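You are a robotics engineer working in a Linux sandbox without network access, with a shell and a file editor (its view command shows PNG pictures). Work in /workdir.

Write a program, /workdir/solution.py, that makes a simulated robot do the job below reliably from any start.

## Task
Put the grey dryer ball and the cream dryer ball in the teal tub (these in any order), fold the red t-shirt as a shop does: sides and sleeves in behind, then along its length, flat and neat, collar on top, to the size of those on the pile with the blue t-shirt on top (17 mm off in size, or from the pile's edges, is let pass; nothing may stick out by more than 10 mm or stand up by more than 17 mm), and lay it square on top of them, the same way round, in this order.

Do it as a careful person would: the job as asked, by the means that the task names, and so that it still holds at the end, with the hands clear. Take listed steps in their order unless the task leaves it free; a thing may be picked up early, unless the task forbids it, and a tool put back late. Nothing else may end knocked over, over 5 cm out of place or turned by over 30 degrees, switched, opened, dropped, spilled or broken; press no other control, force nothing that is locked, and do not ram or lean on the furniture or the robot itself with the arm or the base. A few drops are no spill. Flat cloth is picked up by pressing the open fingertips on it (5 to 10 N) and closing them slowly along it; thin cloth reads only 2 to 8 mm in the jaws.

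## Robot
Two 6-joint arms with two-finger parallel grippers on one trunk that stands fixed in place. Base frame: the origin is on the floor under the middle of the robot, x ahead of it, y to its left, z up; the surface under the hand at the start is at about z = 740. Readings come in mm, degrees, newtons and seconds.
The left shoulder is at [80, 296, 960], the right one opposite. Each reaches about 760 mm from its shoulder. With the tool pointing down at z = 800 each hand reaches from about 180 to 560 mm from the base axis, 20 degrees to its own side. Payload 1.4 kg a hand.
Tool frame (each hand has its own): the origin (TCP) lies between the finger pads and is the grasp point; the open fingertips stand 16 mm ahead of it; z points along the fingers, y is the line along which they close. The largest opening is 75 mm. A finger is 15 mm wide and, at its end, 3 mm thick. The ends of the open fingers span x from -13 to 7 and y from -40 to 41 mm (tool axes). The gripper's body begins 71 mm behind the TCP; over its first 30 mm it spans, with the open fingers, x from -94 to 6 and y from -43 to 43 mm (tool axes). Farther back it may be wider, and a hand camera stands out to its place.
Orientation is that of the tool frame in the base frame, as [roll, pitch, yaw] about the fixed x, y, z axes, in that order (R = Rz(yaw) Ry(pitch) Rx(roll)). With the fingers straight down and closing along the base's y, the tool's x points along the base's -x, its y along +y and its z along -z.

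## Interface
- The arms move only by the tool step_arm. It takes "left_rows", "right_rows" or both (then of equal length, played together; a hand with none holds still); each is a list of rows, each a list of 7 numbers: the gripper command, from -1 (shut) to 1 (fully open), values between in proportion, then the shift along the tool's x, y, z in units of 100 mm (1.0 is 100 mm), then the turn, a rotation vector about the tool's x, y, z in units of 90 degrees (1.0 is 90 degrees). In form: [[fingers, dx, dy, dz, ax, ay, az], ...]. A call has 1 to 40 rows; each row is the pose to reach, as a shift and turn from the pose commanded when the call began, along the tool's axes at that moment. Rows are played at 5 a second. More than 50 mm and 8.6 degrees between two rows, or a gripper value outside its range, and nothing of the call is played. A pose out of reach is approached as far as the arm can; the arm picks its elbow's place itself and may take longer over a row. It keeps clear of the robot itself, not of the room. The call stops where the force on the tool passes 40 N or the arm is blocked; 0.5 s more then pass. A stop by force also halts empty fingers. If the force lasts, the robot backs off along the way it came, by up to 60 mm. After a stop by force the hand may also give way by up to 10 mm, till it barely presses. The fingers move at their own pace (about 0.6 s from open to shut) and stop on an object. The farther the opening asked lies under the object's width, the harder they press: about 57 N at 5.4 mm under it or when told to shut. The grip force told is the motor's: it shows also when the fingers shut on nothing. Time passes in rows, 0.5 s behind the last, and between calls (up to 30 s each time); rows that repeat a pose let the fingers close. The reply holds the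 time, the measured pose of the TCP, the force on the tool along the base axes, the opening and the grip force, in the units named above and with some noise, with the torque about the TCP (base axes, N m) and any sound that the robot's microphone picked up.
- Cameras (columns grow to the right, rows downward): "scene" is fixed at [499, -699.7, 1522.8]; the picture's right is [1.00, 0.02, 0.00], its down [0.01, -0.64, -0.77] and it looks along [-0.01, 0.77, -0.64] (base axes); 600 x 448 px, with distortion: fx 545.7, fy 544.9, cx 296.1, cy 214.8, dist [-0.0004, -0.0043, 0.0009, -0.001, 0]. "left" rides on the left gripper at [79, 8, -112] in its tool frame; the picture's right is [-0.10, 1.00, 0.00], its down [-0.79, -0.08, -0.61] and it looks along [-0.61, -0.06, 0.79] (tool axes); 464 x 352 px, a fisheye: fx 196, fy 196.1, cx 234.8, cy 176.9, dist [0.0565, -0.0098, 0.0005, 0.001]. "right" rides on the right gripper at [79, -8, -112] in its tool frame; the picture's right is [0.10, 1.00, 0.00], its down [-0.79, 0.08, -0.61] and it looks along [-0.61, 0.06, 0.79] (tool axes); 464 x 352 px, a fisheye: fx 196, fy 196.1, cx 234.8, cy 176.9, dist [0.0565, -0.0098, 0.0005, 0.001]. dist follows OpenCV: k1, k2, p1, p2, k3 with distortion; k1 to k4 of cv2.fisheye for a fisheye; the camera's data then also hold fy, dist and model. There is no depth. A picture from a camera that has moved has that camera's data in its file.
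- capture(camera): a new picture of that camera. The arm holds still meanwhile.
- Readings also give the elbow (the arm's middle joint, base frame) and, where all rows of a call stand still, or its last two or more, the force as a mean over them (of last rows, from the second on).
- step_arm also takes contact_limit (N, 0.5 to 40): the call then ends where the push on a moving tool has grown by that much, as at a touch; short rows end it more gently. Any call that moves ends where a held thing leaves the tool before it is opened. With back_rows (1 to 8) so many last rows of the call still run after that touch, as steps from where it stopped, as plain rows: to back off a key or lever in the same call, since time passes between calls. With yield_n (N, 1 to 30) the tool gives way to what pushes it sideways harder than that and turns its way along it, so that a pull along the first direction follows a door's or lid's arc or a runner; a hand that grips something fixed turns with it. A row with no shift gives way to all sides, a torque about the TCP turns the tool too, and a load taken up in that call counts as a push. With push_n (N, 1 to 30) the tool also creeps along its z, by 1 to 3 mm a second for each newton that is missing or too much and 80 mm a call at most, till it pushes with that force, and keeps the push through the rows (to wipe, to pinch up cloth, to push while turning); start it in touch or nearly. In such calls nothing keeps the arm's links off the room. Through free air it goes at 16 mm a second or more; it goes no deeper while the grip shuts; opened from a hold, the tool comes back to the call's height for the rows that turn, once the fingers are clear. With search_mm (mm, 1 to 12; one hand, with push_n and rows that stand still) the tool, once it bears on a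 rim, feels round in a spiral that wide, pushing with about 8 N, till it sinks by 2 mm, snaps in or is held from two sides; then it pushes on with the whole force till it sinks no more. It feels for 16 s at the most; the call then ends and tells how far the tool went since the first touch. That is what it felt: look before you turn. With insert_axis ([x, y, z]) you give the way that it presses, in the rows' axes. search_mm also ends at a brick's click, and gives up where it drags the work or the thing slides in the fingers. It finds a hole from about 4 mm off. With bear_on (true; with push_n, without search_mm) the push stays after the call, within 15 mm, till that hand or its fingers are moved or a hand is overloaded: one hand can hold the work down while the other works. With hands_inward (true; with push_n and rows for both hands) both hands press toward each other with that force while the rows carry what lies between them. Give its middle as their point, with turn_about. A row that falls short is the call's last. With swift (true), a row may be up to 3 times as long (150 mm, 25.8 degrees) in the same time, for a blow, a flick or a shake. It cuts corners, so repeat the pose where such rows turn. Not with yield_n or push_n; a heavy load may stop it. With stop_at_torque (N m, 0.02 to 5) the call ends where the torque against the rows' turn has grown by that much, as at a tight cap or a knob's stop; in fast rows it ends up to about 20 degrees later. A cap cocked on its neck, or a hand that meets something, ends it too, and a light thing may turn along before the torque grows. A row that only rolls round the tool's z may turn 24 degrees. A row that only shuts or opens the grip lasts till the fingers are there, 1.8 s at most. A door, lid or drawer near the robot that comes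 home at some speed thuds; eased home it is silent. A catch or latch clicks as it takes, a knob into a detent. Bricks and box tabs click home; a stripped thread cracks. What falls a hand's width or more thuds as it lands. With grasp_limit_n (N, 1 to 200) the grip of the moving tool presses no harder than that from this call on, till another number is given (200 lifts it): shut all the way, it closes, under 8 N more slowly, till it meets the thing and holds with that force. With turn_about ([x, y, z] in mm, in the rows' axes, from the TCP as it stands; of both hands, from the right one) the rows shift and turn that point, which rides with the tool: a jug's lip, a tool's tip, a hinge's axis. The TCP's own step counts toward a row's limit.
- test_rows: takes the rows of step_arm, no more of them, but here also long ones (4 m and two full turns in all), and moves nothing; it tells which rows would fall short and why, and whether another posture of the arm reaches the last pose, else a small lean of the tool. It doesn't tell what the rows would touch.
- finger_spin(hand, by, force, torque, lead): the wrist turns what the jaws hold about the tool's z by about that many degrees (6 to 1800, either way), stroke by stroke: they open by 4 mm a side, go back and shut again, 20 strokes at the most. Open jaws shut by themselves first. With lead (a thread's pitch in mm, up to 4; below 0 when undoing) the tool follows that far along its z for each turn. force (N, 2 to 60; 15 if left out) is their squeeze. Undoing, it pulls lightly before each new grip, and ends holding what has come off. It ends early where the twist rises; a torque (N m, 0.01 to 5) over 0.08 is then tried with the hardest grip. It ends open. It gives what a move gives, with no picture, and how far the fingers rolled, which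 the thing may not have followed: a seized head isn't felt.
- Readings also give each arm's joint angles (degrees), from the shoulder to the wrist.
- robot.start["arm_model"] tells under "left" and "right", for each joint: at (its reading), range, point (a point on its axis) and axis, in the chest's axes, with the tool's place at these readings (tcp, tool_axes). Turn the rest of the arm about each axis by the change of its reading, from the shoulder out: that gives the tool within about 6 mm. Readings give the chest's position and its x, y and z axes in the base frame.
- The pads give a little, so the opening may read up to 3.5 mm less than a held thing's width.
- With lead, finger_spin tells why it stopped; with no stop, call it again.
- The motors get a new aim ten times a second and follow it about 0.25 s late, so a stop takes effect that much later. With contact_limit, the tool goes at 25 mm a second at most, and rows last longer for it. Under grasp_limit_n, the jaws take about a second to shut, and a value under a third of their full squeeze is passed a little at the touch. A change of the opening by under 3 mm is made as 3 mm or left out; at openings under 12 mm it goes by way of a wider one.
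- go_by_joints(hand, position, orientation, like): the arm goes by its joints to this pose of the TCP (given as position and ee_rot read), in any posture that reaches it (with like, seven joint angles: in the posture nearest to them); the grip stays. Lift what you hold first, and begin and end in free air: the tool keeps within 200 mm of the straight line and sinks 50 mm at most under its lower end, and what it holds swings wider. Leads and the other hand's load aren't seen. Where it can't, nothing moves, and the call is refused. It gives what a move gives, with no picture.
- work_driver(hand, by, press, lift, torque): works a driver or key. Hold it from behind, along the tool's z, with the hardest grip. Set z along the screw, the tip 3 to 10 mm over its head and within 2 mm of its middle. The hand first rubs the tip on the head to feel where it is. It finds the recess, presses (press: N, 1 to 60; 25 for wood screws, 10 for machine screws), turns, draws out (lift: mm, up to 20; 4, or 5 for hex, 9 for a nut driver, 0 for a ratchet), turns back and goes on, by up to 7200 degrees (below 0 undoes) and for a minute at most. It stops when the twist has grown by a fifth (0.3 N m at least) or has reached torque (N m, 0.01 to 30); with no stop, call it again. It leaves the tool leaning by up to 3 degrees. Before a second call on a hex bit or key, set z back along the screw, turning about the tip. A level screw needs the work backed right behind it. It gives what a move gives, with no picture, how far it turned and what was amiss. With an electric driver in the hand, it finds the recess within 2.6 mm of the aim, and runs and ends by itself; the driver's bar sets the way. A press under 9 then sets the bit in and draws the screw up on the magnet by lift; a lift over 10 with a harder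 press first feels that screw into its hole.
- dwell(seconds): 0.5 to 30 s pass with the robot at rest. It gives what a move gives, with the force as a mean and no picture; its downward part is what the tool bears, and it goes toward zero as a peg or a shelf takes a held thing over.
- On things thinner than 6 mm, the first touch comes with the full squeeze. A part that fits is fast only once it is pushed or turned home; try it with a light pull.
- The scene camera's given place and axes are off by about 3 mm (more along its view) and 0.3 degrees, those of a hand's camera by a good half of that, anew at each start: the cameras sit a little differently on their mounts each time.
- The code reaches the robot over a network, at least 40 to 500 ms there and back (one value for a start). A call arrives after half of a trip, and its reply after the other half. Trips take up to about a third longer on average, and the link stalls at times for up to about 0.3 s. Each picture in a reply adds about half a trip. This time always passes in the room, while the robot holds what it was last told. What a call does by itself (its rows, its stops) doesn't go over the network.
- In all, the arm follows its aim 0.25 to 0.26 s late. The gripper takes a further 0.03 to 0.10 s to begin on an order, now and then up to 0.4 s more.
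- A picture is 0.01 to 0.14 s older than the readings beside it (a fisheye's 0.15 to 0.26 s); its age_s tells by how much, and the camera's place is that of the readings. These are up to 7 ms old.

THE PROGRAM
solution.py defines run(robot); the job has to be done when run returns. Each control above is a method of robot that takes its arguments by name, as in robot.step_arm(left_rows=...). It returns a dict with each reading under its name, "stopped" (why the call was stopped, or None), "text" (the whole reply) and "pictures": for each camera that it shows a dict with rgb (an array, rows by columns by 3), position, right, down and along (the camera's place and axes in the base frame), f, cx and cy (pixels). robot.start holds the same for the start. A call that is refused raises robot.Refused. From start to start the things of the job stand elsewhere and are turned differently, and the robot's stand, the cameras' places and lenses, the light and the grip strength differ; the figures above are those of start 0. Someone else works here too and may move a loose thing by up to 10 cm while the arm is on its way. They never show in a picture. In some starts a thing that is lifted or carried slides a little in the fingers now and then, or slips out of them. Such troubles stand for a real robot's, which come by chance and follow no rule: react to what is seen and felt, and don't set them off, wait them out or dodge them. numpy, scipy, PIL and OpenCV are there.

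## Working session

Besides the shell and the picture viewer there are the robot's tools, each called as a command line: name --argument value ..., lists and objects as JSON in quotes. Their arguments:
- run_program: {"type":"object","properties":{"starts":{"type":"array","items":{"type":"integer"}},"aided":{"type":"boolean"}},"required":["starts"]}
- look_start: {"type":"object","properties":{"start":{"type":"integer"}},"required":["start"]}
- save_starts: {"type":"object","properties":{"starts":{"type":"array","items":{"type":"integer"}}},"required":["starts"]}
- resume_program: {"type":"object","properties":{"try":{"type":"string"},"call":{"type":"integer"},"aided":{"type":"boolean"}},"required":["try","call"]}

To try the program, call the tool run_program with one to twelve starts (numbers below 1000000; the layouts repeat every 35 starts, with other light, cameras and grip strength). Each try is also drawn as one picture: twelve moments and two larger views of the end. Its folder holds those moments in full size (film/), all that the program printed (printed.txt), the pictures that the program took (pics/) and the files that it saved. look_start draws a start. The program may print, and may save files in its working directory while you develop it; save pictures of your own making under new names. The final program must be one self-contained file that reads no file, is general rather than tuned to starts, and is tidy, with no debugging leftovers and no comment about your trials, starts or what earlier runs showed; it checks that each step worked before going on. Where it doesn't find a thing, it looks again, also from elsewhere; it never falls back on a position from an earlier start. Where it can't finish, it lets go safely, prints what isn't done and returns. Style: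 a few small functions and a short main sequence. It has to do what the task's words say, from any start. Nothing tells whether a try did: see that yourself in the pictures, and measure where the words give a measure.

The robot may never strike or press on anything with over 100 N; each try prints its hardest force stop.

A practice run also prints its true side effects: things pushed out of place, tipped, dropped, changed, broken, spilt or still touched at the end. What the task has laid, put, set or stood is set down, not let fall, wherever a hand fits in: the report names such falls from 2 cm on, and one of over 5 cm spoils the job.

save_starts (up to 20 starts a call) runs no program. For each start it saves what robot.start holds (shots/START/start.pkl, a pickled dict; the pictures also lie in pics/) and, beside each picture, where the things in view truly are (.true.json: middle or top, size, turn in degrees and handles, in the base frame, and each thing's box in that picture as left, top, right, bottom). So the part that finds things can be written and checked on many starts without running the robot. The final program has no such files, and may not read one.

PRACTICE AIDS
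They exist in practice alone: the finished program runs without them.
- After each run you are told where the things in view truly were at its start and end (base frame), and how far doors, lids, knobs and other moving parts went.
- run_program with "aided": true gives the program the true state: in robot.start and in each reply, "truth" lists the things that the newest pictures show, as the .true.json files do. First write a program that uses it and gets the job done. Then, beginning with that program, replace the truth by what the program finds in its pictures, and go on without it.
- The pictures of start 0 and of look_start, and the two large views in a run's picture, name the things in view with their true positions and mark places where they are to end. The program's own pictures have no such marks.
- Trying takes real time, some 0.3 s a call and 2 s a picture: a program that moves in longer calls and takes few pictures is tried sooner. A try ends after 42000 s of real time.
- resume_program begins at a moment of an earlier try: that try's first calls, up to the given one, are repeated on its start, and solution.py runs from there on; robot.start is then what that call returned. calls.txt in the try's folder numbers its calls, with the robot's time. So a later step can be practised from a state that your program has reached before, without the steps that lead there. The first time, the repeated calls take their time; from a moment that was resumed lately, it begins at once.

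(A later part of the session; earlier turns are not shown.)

```bash
cd /workdir; cat src/f_fold.py
```

```text
# ---------------------------------------------------------------- handling cloth

def find_shirt(rig, folded, near, hand=None):
    """The frame and the border of the shirt, with these sides folded in, measured from above."""
    z = TABLE + 3 + 2 * len(folded)
    for guess in sightings(rig, "red", outline(*folded), z, "right", near):
        centre = place(guess, [225, 0])
        looker = hand or nearer(centre)
        yaw = 0 if abs(guess[2] % 180 - 90) < 45 else -SIDE[looker] * 90
        edge = border(rig.look_down(centre, looker, yaw), "red", centre, 330, z)
        frame, support = best_fit(edge, outline(*folded), guess)
        log("  cloth", frame, support)  # dev
        report(rig, False)  # dev
        if support > 450 and abs(frame[2] - near[2]) < 35:
            return frame, edge
    raise Trouble("the red t-shirt does not lie as it should")


def measure_packet(rig, near, floor=TABLE):
    """The frame and the size of the folded shirt, measured from above."""
    for guess in sightings(rig, "red", oblong(*PILE) + [PILE[0] / 2, 0, 0, 0], floor + 16, "right", near):
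        centre = place(guess, [110, 0])
        yaw = -90 if radius("right", centre) > 480 or floor > TABLE else 90
        for ahead in (30, -5):
            picture = rig.look_down(centre + ahead * heading(yaw), "right", yaw, z=floor + 180)
            found = find_packet(picture, np.array([*guess[:2], near[2]]), floor + 16)
            report(rig, False)  # dev
            if found and abs(found[1] - PILE).max() < 45:
                return found
    raise Trouble("the folded shirt has not the size of those on the pile")


def slide(rig, frames, presses, force, floor=TABLE):
    """Press open fingertips on the cloth and slide it through a row of frames.

    presses: hand -> (place in the frame, yaw of the hand in the frame, its least lean)."""
    steps, paths = [frames[0]], {}
    for a, b in zip(frames, frames[1:]):
        n = int(max(np.linalg.norm((b - a)[:2]) / 26, abs(b[2] - a[2]) / 7.5)) + 1
        steps += [a + (b - a) * (i + 1) / n for i in range(n)]
    for hand, (uw, yaw, lean) in presses.items():
        places = np.array([place(frame, uw, floor + 3) for frame in steps])
        ways = np.diff(places, axis=0, prepend=places[:1])
        path = [(p, rig.arm[hand].reaching(p + (25 if lean else 60) * UP, frame[2] + yaw, least=lean), 75,
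                 force * (0.35 * way / (np.linalg.norm(way) + 2) - UP)) for p, way, frame in zip(places, ways, steps)]
        (p, R, *_), (q, S, *_) = path[0], path[-1]
        before, after = (at + [0, SIDE[hand] * np.clip(60 - SIDE[hand] * at[1], 0, 70) * (len(presses) - 1), 72] for at in (p, q))
        paths[hand] = [(before, R, 75), (p + 42 * UP, R, 75), (p + 18 * UP, R, 75), (p + 5 * UP, R, 75), (p, R, 75, -force / 2 * UP),
                       *path, path[-1], (q, S, 75, -force / 2 * UP), (q + 16 * UP, S, 75), (q + 44 * UP, S, 75), (after, S, 75)]
    rig.park(*(hand for hand in SIDE if hand not in paths))
    rig.gather({hand: path[0][:2] for hand, path in paths.items()}, 75)
    rig.play({hand: path[1:] for hand, path in paths.items()})


def slide_shirt(rig, folded, frame, goal):
    """Slide the shirt to a frame with both hands on the side that leads; returns what find_shirt then sees."""
    way = unit(local(frame, goal))
    lead = 1 if way[1] > 0 else -1
    spots = [[u + 30 * way[0], way[1] * (52 if lead in folded else 110)] for u in (70, 345)][::1 if abs(frame[2]) < 90 else -1]
    halfway = place((frame + goal) / 2, spots[1])
    far = nearer(halfway)
    slide(rig, [frame, goal], {far: (spots[1], bearing(far, halfway) - goal[2], 30),
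                               HAND[-SIDE[far]]: (spots[0], 72 * SIDE[far] - goal[2], 30)}, 4.5)
    return find_shirt(rig, folded, goal, far)


def move_shirt(rig, folded, frame, goal):
    """Bring the shirt to a frame, in several goes if need be; returns where it has got to."""
    for near_enough in (10, 32, 32):
        if np.linalg.norm((goal - frame) * [1, 1, 3]) > near_enough:
            frame = slide_shirt(rig, folded, frame, np.array(goal, float))[0]
    return frame


def pinch(rig, model, frame, grips, opening, z, force=5.0, hover=45, reach=70, tilt=4, floor=TABLE):
    """Pinch the cloth's edge. grips: hand -> (place on the edge, bearing outward, attitude).

    Returns for each hand where, in the frame, the cloth in its jaws lay."""
    def middle(hand, frame):
        return place(frame, grips[hand][0], floor + 1) + heading(grips[hand][1]) * (6 - opening / 2)

    def tilted(hand, most):
        """The grip's attitude with the outer finger lowered, as far as the reach allows."""
        choices = [rotvec(heading(grips[hand][1] + 90) * k) @ grips[hand][2] for k in range(most, -1, -1)]
        return next((R for R in choices if rig.arm[hand].motors(middle(hand, frame) + 30 * UP, R)[2] > 32), choices[-1])

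    held = {}
    for attempt, thinnest in enumerate((1.5, 1.3, 0.9, 0.9)):
        Rs = {hand: tilted(hand, tilt + 3 * attempt) for hand in grips if hand not in held}
        height, push = hover - 14 * len(held), -(force + 1.5 * attempt) * UP
        rig.gather({hand: (middle(hand, frame) + height * UP, R) for hand, R in Rs.items()}, opening)
        frames, paths, spots = {}, {}, {}
        for hand, R in Rs.items():
            edge = border(rig.look(hand), "red", place(frame, grips[hand][0]), reach, z)
            seen, support = fit(edge, model, frame, (30, 18, 10, 6), stiff=1)
            frames[hand] = seen if support > 50 and rig.arm[hand].motors(middle(hand, seen) + 30 * UP, R)[2] > 24 else frame
            log("  local", hand, middle(hand, seen) - middle(hand, frame), support, "tilt", angles(R @ grips[hand][2].T), frames[hand] is seen)  # dev
            p = middle(hand, frames[hand])
            paths[hand] = [(p + h * UP, R, opening) for h in (height / 2 + 14, 16, 5)] + [(p, R, opening, push * k) for k in (0.4, 1)]
        rig.play(paths)
        for hand, R in Rs.items():
            p, out = point(rig.arm[hand].tip(), floor + 1), heading(grips[hand][1])
            spots[hand] = local(frames[hand], p - out * opening / 2)
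            paths[hand] = [(p - out * opening / 2 * t, R, opening * (1 - t), push - 2 * out) for t in (0.25, 0.5, 0.75, 1, 1)]
        rig.play(paths)
        held.update({hand: spots[hand] for hand in Rs if rig.arm[hand].width > thinnest})
        log("  held", held)  # dev
        if len(held) == len(grips):
            return held
        rig.play({hand: [(point(rig.arm[hand].tip(), floor + h), R, 0 if hand in held else min(opening, k))
                         for h, k in ((4, 0), (9, 12), (14, 12), (30, 75))] for hand, R in Rs.items()})
    raise Trouble("the cloth could not be pinched")


# ---------------------------------------------------------------- folding the sides in

def arch(y, span):
    """The height of a flap's edge, y before its fold line, that lay span from it."""
    return 15 + 0.9 * (span - np.hypot(y, 12) + 12 * abs(y) / span)


def let_go(state, away, rise):
    """Open the jaws, draw them off the cloth's edge and lift them."""
    p, R, _ = state
    path = [(p, R, 24)] * 2 + glide((p, R, 24), p + away + 10 * UP, step=12)
    for way in rise:
        path += glide(path[-1], path[-1][0] + way, step=30)
    return path


def fold_over(rig, frame, side, model, spots):
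    """Pinch a side of the shirt at these spots (hand -> place on its edge) and lay it over the fold line."""
    far, out, grips, paths = HAND[side], heading(frame[2] + 91 * side), {}, {}
    for hand, uw in spots.items():
        arm, p = rig.arm[hand], place(frame, uw)
        lean = next((lean for lean in range(-8, -24, -2) if arm.clears_trunk(p, attitude(frame[2], lean))), -24)
        R = arm.reaching(p + 45 * UP, frame[2], spare=12) if hand == far else attitude(frame[2], lean)
        grips[hand] = uw, frame[2] + 90 * side, R
    held = pinch(rig, model, frame, grips, 30, TABLE + 3)
    spans = {hand: max(10, side * w - np.interp(u, [17, 335], [V["near_line"], V["far_line"]])) for hand, (u, w) in held.items()}
    longest = max(spans.values())
    n = int(longest / 8) + 2
    for hand, span in spans.items():
        start, R0 = point(rig.arm[hand].tip(), TABLE + 1), grips[hand][2]
        end = start - out * 2 * span
        if hand == far:
            R1, pace = rig.arm[far].reaching(end - out * 16 + 45 * UP, frame[2], bearing(far, end), spare=6), 1.7
            leave = -16 * out, [10 * out + 40 * UP]
        else:       # this hand leans aside and backs away to let the other pass
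            R1, pace = rotvec(heading(frame[2]) * 35 * side) @ R0, 3.3
            leave = -20 * out, [50 * UP - 30 * out, [30, 0, 50] - 130 * out]
        paths[hand] = []
        for t in np.arange(1, n + 1) / n:
            y = np.clip(longest * (1 - 2 * t), -span, span)
            paths[hand].append((start + out * (y - span) + UP * arch(y, span), between((0, R0), (0, R1), min(1, pace * t))[1], 0))
            if y == -span:
                break
        paths[hand] += let_go(paths[hand][-1], *leave)
    STATE["side"] = side  # dev
    rig.carry(paths, -1)
    rig.park(HAND[-side])


def stray_spot(edge, frame, side):
    """Where to take cloth that lies outside a folded side, the sleeve before the hem; None if there is none."""
    u, w = local(frame, edge).T
    for zone, slant in (((200, 480), 0), ((-30, 200), 0.3)):
        stray = (side * w > 112) & (u > zone[0]) & (u < zone[1])
        log("  stray", zone, stray.sum(), np.sort(side * w[(u > zone[0]) & (u < zone[1])])[-12:][:1])  # dev
        if stray.sum() > 12:
            i = np.argmax(np.where(stray, side * w - slant * u, -np.inf))
            return [max(u[i], 16), w[i]]
    return None


def fold_side(rig, frame, side, folded):
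    """Fold a side in by its sleeve's tip and its hem's corner, then whatever of it still lies outside."""
    model, spots = outline(*folded), {HAND[side]: [337, side * 260], HAND[-side]: [16, side * 166.5]}
    for _ in range(4):
        fold_over(rig, frame, side, model, spots)
        frame, edge = find_shirt(rig, folded + [side], frame, HAND[side])
        spot = stray_spot(edge, frame, side)
        if spot:
            centre = place(frame, [max(spot[0], 100), side * 100])
            edge = border(rig.look_down(centre, nearer(centre), -90 * side), "red", centre, 250, TABLE + 4)
            spot = stray_spot(edge, frame, side)
        if not spot:
            return frame
        model, spots = local_border(frame, edge), {HAND[side if spot[0] > 200 else -side]: spot}
    raise Trouble("a side of the shirt does not stay folded in")


def fold_sides(rig, frame):
    """Fold both sides in, each after sliding the shirt to where the hands reach it; returns the strip's frame."""
    frame = find_shirt(rig, [], frame)[0]
    side, x = 1 if frame[1] < 0 else -1, max(234, frame[0] - 40)
    stage("side 1")  # dev
    frame = fold_side(rig, move_shirt(rig, [], frame, [x, -side * max(V["aside"], abs(frame[1]) - 10), 0]), side, [])
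    stage("side 2")  # dev
    return fold_side(rig, move_shirt(rig, [side], frame, [x, side * V["aside"], 0]), -side, [side])


# ---------------------------------------------------------------- folding it along its length

def turn_round(rig, frame, goal, tub, pile):
    """Turn the strip half round about its middle, clear of the tub and the pile, with a hand on each end."""
    y = max(np.arange(-150, 151, 5), key=lambda y: min(room([frame[0] + 220, y], tub, pile), 255) - abs(y - frame[1]) / 1000)
    start, end = shifted(move_shirt(rig, [1, -1], frame, [max(234, frame[0]), y, 0]), 220), shifted(goal, 220)
    stage("turn")  # dev
    way = 1 if start[1] > 0 else -1
    end[2] = 185 * way
    spots = {HAND[way]: [338, way * 32], HAND[-way]: [75, -way * 32]}
    for part in range(3):
        frames = [shifted(start + (end - start) * [t, max(0, 3 * t - 2), t], -220) for t in np.linspace(part, part + 1, 9) / 3]
        presses = {}
        for hand, uw in sorted(spots.items(), key=lambda spot: -place(frames[4], spot[1])[0]):
            p = place(frames[4], uw)
            presses[hand] = uw, (bearing(hand, p) if p[0] > 390 else -95 * SIDE[hand]) - frames[4][2], 26
        slide(rig, frames, presses, 6)
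    return find_shirt(rig, [1, -1], goal, HAND[-way])


def camera_clear(tip, R, tub, pile):
    camera = tip + R @ CAMERA
    return camera[2] > TABLE + (69 if room(camera, tub, pile) < 28 else 42)


def landing_attitude(arm, p, facing, tub, pile):
    """An attitude for laying a shoulder down at p, with the jaws as nearly square to the fold as the reach allows."""
    for slant in range(V["slant"], 19, -4):
        R = arm.reaching(p, facing - SIDE[arm.hand] * slant, least=36)
        if arm.reaches(p, R, 4) and R[2, 2] < -0.74 and camera_clear(p, R, tub, pile):
            break
    log("  slant", arm.hand, slant, np.degrees(np.arccos(-R[2, 2])).round())  # dev
    return R


def roll_over(rig, strip, edge, tub, pile):
    """Lift the strip's shoulders, which point at the robot, draw it straight and roll them over onto its hem.

    Returns the folded shirt's frame; or None, with the strip laid flat again, if a shoulder slipped."""
    hem = fit(edge[local(strip, edge)[:, 0] < 210], outline(1, -1), strip, (25, 14, 8))[0]
    facing, grips, paths = strip[2] - 180, {}, {}
    for hand, side in SIDE.items():
        corner, leans = [431, -side * 86], [attitude(facing - side * 116, lean) for lean in (38, 35, 32)]
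        R = next((R for R in leans if camera_clear(place(strip, corner), R, tub, pile)), leans[-1])
        grips[hand] = corner, facing + side * 154, R
    held = pinch(rig, outline(1, -1), strip, grips, V["bite"], TABLE + 5, hover=70, tilt=V["tilt"])
    back = min(place(strip, uw)[0] for uw in held.values()) - V["back_x"]
    log("  hem", hem, "strip", strip, "back", back)  # dev
    hem = shifted(hem, back + local(hem, strip)[0])
    sweep = heading(hem[2] - 180) * V["sweep"]
    for hand, side in SIDE.items():
        (u, w), R0 = held[hand], grips[hand][2]
        first, end = place(strip, [u + back, w - side * V["spread"]]), place(hem, [V["sum"] - u, w - side * V["spread"]])
        R1 = landing_attitude(rig.arm[hand], end + sweep + 40 * UP, hem[2] - 180, tub, pile)
        start, last = point(rig.arm[hand].tip(), TABLE + 1), end - unit(sweep) * V["drop"] + V["cap"] * UP
        first = first + V["cap"] * UP
        paths[hand] = ([(start + (first - start) * t, R0, 0) for t in (0.12, 0.3, 0.5, 0.7, 0.87, 1)]
                       + [(*between((first, R0), (last, R1), t), 0) for t in np.arange(1, 16) / 15]
                       + [(last + (end + V["land"] * UP - last) * t, R1, 0) for t in (0.25, 0.5, 0.75, 1)])
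    if rig.carry(paths, 0.6) or rig.passed(paths) > 21:
        steps = ((0.4, 0, 23), (0.8, 0, 46), (1, 6, 46), (1, 25, 46), (0, 60, 46))
        rig.play({hand: [(path[-1][0] + sweep * k + up * UP, path[-1][1], opening) for k, up, opening in steps] for hand, path in paths.items()})
        return shifted(hem, 195, 0, -180)
    for hand, path in {hand: path[:rig.passed(paths)] for hand, path in paths.items()}.items():
        paths[hand] = path[:4:-1] + glide(path[:6][-1], point(path[:6][-1][0], TABLE + 15), step=20)
        paths[hand] += let_go(paths[hand][-1], 0 * UP, [60 * UP])
    rig.carry(paths, -1)
    return None


def fold_length(rig, strip, edge_x, tub, pile):
    """Turn the strip so that its collar points at the robot and fold it; returns the folded shirt's frame and size."""
    goal = np.array([max(668, edge_x + 412), np.clip(0, pile[1] + 300, tub[1] - 275), 180])
    strip, edge = turn_round(rig, strip, goal, tub, pile)
    for _ in range(3):
        for _ in range(2):
            if not -12 < strip[0] - goal[0] < 32 or abs(strip[1] - goal[1]) > 40 or abs(strip[2] - 180) > 10:
                strip, edge = slide_shirt(rig, [1, -1], strip, goal)
        stage("length")  # dev
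        packet = roll_over(rig, strip, edge, tub, pile)
        if packet is not None:
            return measure_packet(rig, packet)
        strip, edge = slide_shirt(rig, [1, -1], find_shirt(rig, [1, -1], shifted(strip, 70))[0], goal)
    raise Trouble("the shirt's shoulders keep slipping")


# ---------------------------------------------------------------- laying it on the pile

def offset(packet, goal):
    """How far the folded shirt's middle is from its goal, along and across, and by how much it is turned."""
    return np.array([*local(shifted(goal, 110), shifted(packet, 110)), (packet[2] - goal[2] + 180) % 360 - 180])


def bring_behind(rig, packet, size, pile):
    """Slide the folded shirt to just behind the pile; returns its frame and size there, and the pile's frame."""
    for attempt in range(4):
        pile = find_pile(rig, pile)
        goal = shifted(pile, PILE[0] / 2 + 32)
        if attempt == 3 or (abs(offset(packet, goal) - [10, 0, 0]) < [24, 12, 5]).all():
            return packet, size, pile
        start, end = shifted(packet, 110), shifted(goal, 110)
        start[2] = end[2] + offset(packet, goal)[2]
        beside = min(local(end, start)[1], 225)
        slide(rig, [start] + [shifted(end, 0, beside)] * bool(beside > 60) + [end], {"right": ([0, 0], 0, 0)}, 6)
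        packet, size = measure_packet(rig, goal)
        log("  OFF", offset(packet, goal))  # dev


def trailing(picture, goal, u, size):
    """How far to the left of its goal the collar end of the shirt trails while it is drawn by its fold, now at u."""
    u, w, _, across = local_border(goal, border(picture, "red", place(goal, [u + 170, 0]), 170, TABLE + 8)).T
    side = w[(across > 0.8) & (w > 25) & (u > u.max(initial=0) - 60)]
    log("  trailing", np.median(side) - size[1] / 2 + 6 if len(side) else None, len(side))  # dev
    return np.median(side) - size[1] / 2 + 6 if len(side) > 15 else 0


def draw_onto(rig, packet, size, pile, goal):
    """Take the middle of the fold and draw the shirt over the pile's far edge to its goal; False if it slipped."""
    hand, opening, floor = "right", 36, PILE_TOP if gap(packet, pile, PILE) < 0 else TABLE
    R = rig.arm[hand].reaching(place(packet, [opening - 7, 0], floor + 45), packet[2] - 90, packet[2], least=6)
    u, w = pinch(rig, oblong(*size) + [size[0] / 2, 0, 0, 0], packet, {hand: ([0, V["hitch"]], packet[2] + 180, R)},
                 opening, floor + 14, 5.5, reach=130, tilt=0, floor=floor)[hand]
    end = max(u - 6, 193 - goal[0])
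    length, lean = local(goal, rig.arm[hand].tip())[0] - end, np.clip(0.7 * (place(goal, [end, 0])[0] - 240), -32, 0)
    trails, aside = [], 0
    for leg in ([length - 10, length - 25], [length - 55, 135], [105, 50, 19, 0]):
        path = [rig.at(hand)]
        for left in (min(left, length - 10) for left in leg):
            z = min(np.interp(length - left, [10, 25], [28, 75]), np.interp(left, [0, 19, 135], [22, 56, 75]))
            p = place(goal, [end + left, w + aside * min(1, left / V["turn_at"])], PILE_TOP + z)
            tilt = np.interp(left, [19, 135, length - 25, length - 10], [lean, lean / 3, 6, 12]) if length > 160 else lean
            R = rig.arm[hand].reaching(p, goal[2] - 90, goal[2], least=int(tilt)) if tilt > 0 else attitude(goal[2] - 90, tilt, goal[2])
            pull = heading(goal[2] + 180) * min(1, (length - left) / 200)
            path += [(*step, pull) for step in glide(path[-1], p, R, step=28)]
        held = rig.carry({hand: path[1:]}, 0.6)
        if not held or leg[-1] == 0:
            break
        trails.append(trailing(rig.look(hand), goal, end + leg[-1], size))
        report(rig, False)  # dev
        aside = np.clip(-0.7 * trails[0] - 0.65 * trails[-1], -36, 36)
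        log("  aside", aside)  # dev
    p, R, _ = rig.at(hand)
    rig.play({hand: [(p - R[:, 2] * out + up * UP, R, 28) for out, up in ((0, 3), (0, 6), (20, 8), (45, 25))]})
    return held


def nudge(rig, p, way, yaw, twist, opening):
    """Press the fingertips on the shirt on the pile at p and move them along a way, going by the arm's readings."""
    arm, push = rig.arm["right"], -V["press"] * UP
    R = arm.upright(p + 60 * UP, yaw, 250)
    rig.travel("right", p + 70 * UP, R, opening)
    rig.play({"right": [(p + h * UP, R, opening) for h in (42, 18)] + [(p, R, opening, push * k) for k in (0.5, 1, 1)]})
    target, R = arm.tip() + way, turn("z", twist) @ R
    log("  nudge", p, way, twist)  # dev
    for _ in range(4):
        if np.linalg.norm((target - arm.tip())[:2]) > 1.5:
            p = p + point(target - arm.tip(), 0)
            rig.play({"right": [(p, R, opening, push)] * 2})
    p = point(arm.tip(), p[2])
    rig.play({"right": [(p, R, opening, push), (p, R, opening, push / 2)] + [(p + h * UP, R, opening) for h in (12, 35, 70)]})


def square_up(rig, packet, size, goal):
    """Pat the shirt's fold flat, and nudge whichever end lies off its goal; returns its frame and size."""
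    for w in (-55, 55):
        nudge(rig, place(packet, [V["pat_u"], w], PILE_TOP + 8), 0 * UP, packet[2] - 90, 0, 40)
        rig.look("right"); report(rig, False)  # dev
    for attempt in range(4):
        packet, size = measure_packet(rig, goal, PILE_TOP)
        log("  OFF", offset(packet, goal))  # dev
        front, back = (place(goal, [u, 0]) - place(packet, [u, 0]) for u in (0, size[0]))
        if attempt == 3 or max(np.linalg.norm(front), np.linalg.norm(back)) < V["enough"]:
            return packet, size
        u = 60 if np.linalg.norm(front) > np.linalg.norm(back) else V["spot"]
        way = place(goal, [u, 0]) - place(packet, [u, 0])
        nudge(rig, place(packet, [u, 0], PILE_TOP + 8), way + V["extra"] * unit(way), packet[2] + V["press_yaw"], -offset(packet, goal)[2], 75)


def lay_on_pile(rig, packet, size, pile):
    """Get the folded shirt onto the pile and slide it square."""
    packet, size, pile = bring_behind(rig, packet, size, pile)
    goal = shifted(pile, max(-2 - size[0] / 2, 168 - pile[0]))
    log("  PILE", pile, "goal", goal)  # dev
    for _ in range(3):
        stage("draw")  # dev
        held = draw_onto(rig, packet, size, pile, goal)
        packet, size = measure_packet(rig, goal if held else shifted(goal, local(goal, rig.at("right")[0])[0] - 28), PILE_TOP)
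        log("  OFF", offset(packet, goal))  # dev
        if offset(packet, goal)[0] < 40:
            break
    stage("square")  # dev
    packet, size = square_up(rig, packet, size, goal)
    rig.travel("right", *rig.arm["right"].reachable(place(pile, [70, 240], 790), attitude(-45, 45)), 75); rig.look("right")  # dev
    if (abs(offset(packet, goal)) > [17, 17, 8]).any() or abs(size - PILE).max() > 20:
        raise Trouble("the folded shirt does not match the pile's edges")
```

```bash
cd /workdir; cat src/e_ball.py src/g_run.py
```

```text
# ---------------------------------------------------------------- the dryer balls

DEEP = 8        # how far the fingertips reach past a ball's middle


def room(p, tub, pile):
    return np.minimum(gap(p, tub, TUB), gap(p, pile, PILE))


def ball_attitude(arm, p, tub, pile):
    """An attitude for taking a ball that keeps the open hand off the tub, the pile and the trunk."""
    def merit(option):
        roll, R = option
        clearance = min(room(p + R[:, 1] * w, tub, pile) for w in (-55, 55))
        nearest = min((p + R @ [x, y, -75])[0] for x in (-94, 6) for y in (-62, 62))
        return min(clearance, 25) - abs(roll) / 6 - 100 * (not arm.reaches(p + R[:, 2] * DEEP, R)) + 3 * min(0, nearest - 165)

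    out = bearing(arm.hand, p)
    return max(((roll, arm.upright(p + 45 * UP + 8 * heading(out), out + roll, 270, 10)) for roll in range(-75, 76, 25)), key=merit)[1]


def take_ball(rig, hand, p, tub, pile):
    """Take the ball that lies at about p; False if there is none or it is not in the jaws."""
    rig.park(HAND[-SIDE[hand]])
    for _ in range(4):
        R = ball_attitude(rig.arm[hand], p, tub, pile)
        rig.travel(hand, p - R[:, 2] * 25 + 30 * UP, R, 75)
        picture = rig.look(hand)
        expected, p = p, find_ball(picture, p, 135, lambda at: gap(at, tub, TUB) > 0)
        if p is None:
            return False
        if np.linalg.norm(p - expected) < 15:
            break
    if (tint(sample(picture, lattice(p, 40, 40, TABLE)), "red") > 0).any():
        p = p + unit(picture["position"] - p) * 4 + 2 * UP
    path = glide(rig.at(hand), p - R[:, 2] * 30) + glide((p - R[:, 2] * 30, R, 75), p + R[:, 2] * DEEP, step=14)
    if rig.play({hand: path + path[-1:]}):
        rig.play({hand: [(*rig.at(hand)[:2], 0)] * 7}, grasp_limit_n=25)
    if 38 < rig.arm[hand].width < 60:
        return True
    release_ball(rig, hand, 75)
    return False


def release_ball(rig, hand, opening):
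    p, R, _ = rig.at(hand)
    rig.play({hand: [(p, R, opening)] * 3 + glide((p, R, opening), p - R[:, 2] * 30 + 40 * UP, step=20)}, grasp_limit_n=200)


def carry_ball(rig, hand, goal, R, tub, pile):
    """Carry the ball, as low as the things on the table allow, to above a place; False if it was lost."""
    tip, R0, _ = rig.at(hand)
    start = (tip - R0[:, 2] * DEEP, R0, 0)
    path = [(point(p, TABLE + BALL + 42 + 18 * np.clip((95 - room(p, tub, pile)) / 30, 0, 1)) + Rp[:, 2] * DEEP, Rp, 0)
            for p, Rp, _ in [start] + glide(start, goal, R, step=24)]
    return rig.carry({hand: glide(rig.at(hand), path[0][0], step=15) + path[1:]}, 35)


def set_ball_down(rig, hand, goal, R):
    above = glide(rig.at(hand), point(goal + R[:, 2] * DEEP, rig.at(hand)[0][2]), R, step=15)
    rig.play({hand: above + glide(above[-1], goal + R[:, 2] * DEEP, step=12)})
    release_ball(rig, hand, 63)


def fetch_ball(rig, relay, tub, pile, least):
    """Get a ball from the table into the left hand; the right hand first brings it to relay where that is needed."""
    for picture in views(rig, "right"):
        p = find_ball(picture, (480, 0), 650, lambda at: room(at, tub, pile) > 10, least)
        if p is not None and radius("left", p) > max(min(590, p[0] + 230), radius("right", p)):
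            if not take_ball(rig, "right", p, tub, pile):
                continue
            R = rig.arm["right"].reaching(relay + 60 * UP)
            if not carry_ball(rig, "right", relay, R, tub, pile):
                release_ball(rig, "right", 75)
                return False
            set_ball_down(rig, "right", relay, R)
            p = point(relay, TABLE + BALL)
        if p is not None and take_ball(rig, "left", p, tub, pile):
            return True
    return False


def put_in_tub(rig, along, tub, pile):
    """Set the ball in the left hand down in the tub, so far along from its middle."""
    for _ in range(3):
        goal = place(tub, [along, 0], TABLE + BALL + 7)
        R = rig.arm["left"].reaching(goal + 60 * UP, tub[2])
        if not carry_ball(rig, "left", goal, R, tub, pile):
            return release_ball(rig, "left", 75)
        seen = find_shape(rig.look("left"), "teal", oblong(*TUB), TUB_TOP, tub, 220)
        expected, tub = tub, tub if seen is None else np.array([*seen[:2], (seen[2] + 90) % 180 - 90])
        if np.linalg.norm((tub - expected)[:2]) < 15:
            break
    set_ball_down(rig, "left", place(tub, [along, 0], goal[2]), R)


def balls_in_tub(picture, tub):
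    balls = []
    for _ in range(2):
        p = find_ball(picture, tub, 90, lambda at: np.all(
            [gap(at, tub, TUB) < -12] + [np.linalg.norm(at - ball, axis=-1) > 42 for ball in balls], axis=0))
        if p is not None:
            balls.append(p)
    return balls


def stow_balls(rig, shirt, pile):
    """Put both balls in the tub and return the tub's frame."""
    tub, relay = None, np.array([420, 0.6 * shirt[1], TABLE + BALL + 6])
    for least in (0.62, 0.62, 0.62, 0.58, 0.54, 0.5, 0.5):
        tub = find_tub(rig, tub)
        inside = balls_in_tub(rig.look("left"), tub)
        if len(inside) == 2:
            return tub
        if fetch_ball(rig, relay, tub, pile, least):
            put_in_tub(rig, -42 if inside and local(tub, inside[0])[0] > 0 else 42, tub, pile)
    raise Trouble("the two balls are not both in the tub")


# ---------------------------------------------------------------- the job

def withdraw(rig):
    """Set down and let go whatever a hand still holds, and move both hands clear."""
    for hand, arm in rig.arm.items():
        if arm.opening < 10:
            rig.go(hand, point(arm.aim[0], TABLE + 8), step=10, contact_limit=8)
            p, R, _ = rig.at(hand)
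            rig.play({hand: [(p, R, 60)] * 3 + [(p + 40 * UP, R, 60)]}, grasp_limit_n=200)
    for _ in range(2):      # one hand may be in the other's way at first
        rig.park(*SIDE)


def run(robot):
    rig = Rig(robot)
    to_do = ["the dryer balls in the tub", "the shirt's sides folded in", "the shirt folded along its length", "the shirt square on the pile"]
    try:
        shirt = calibrate(rig)
        pile = find_pile(rig)
        choose(shirt, pile, rig)  # dev
        tub = stow_balls(rig, shirt, pile)
        to_do.pop(0)
        stage("flat")  # dev
        strip = fold_sides(rig, shirt)
        to_do.pop(0)
        stage("centre")  # dev
        packet, size = fold_length(rig, strip, shirt[0], tub, pile)
        to_do.pop(0)
        stage("behind")  # dev
        lay_on_pile(rig, packet, size, pile)
        stage("end")  # dev
    except (Trouble, robot.Refused) as trouble:
        print(f"Stopped because {trouble}. Not done: {'; '.join(to_do)}.")
        log("TROUBLE", trouble)  # dev
    withdraw(rig)
    report(rig)  # dev
```

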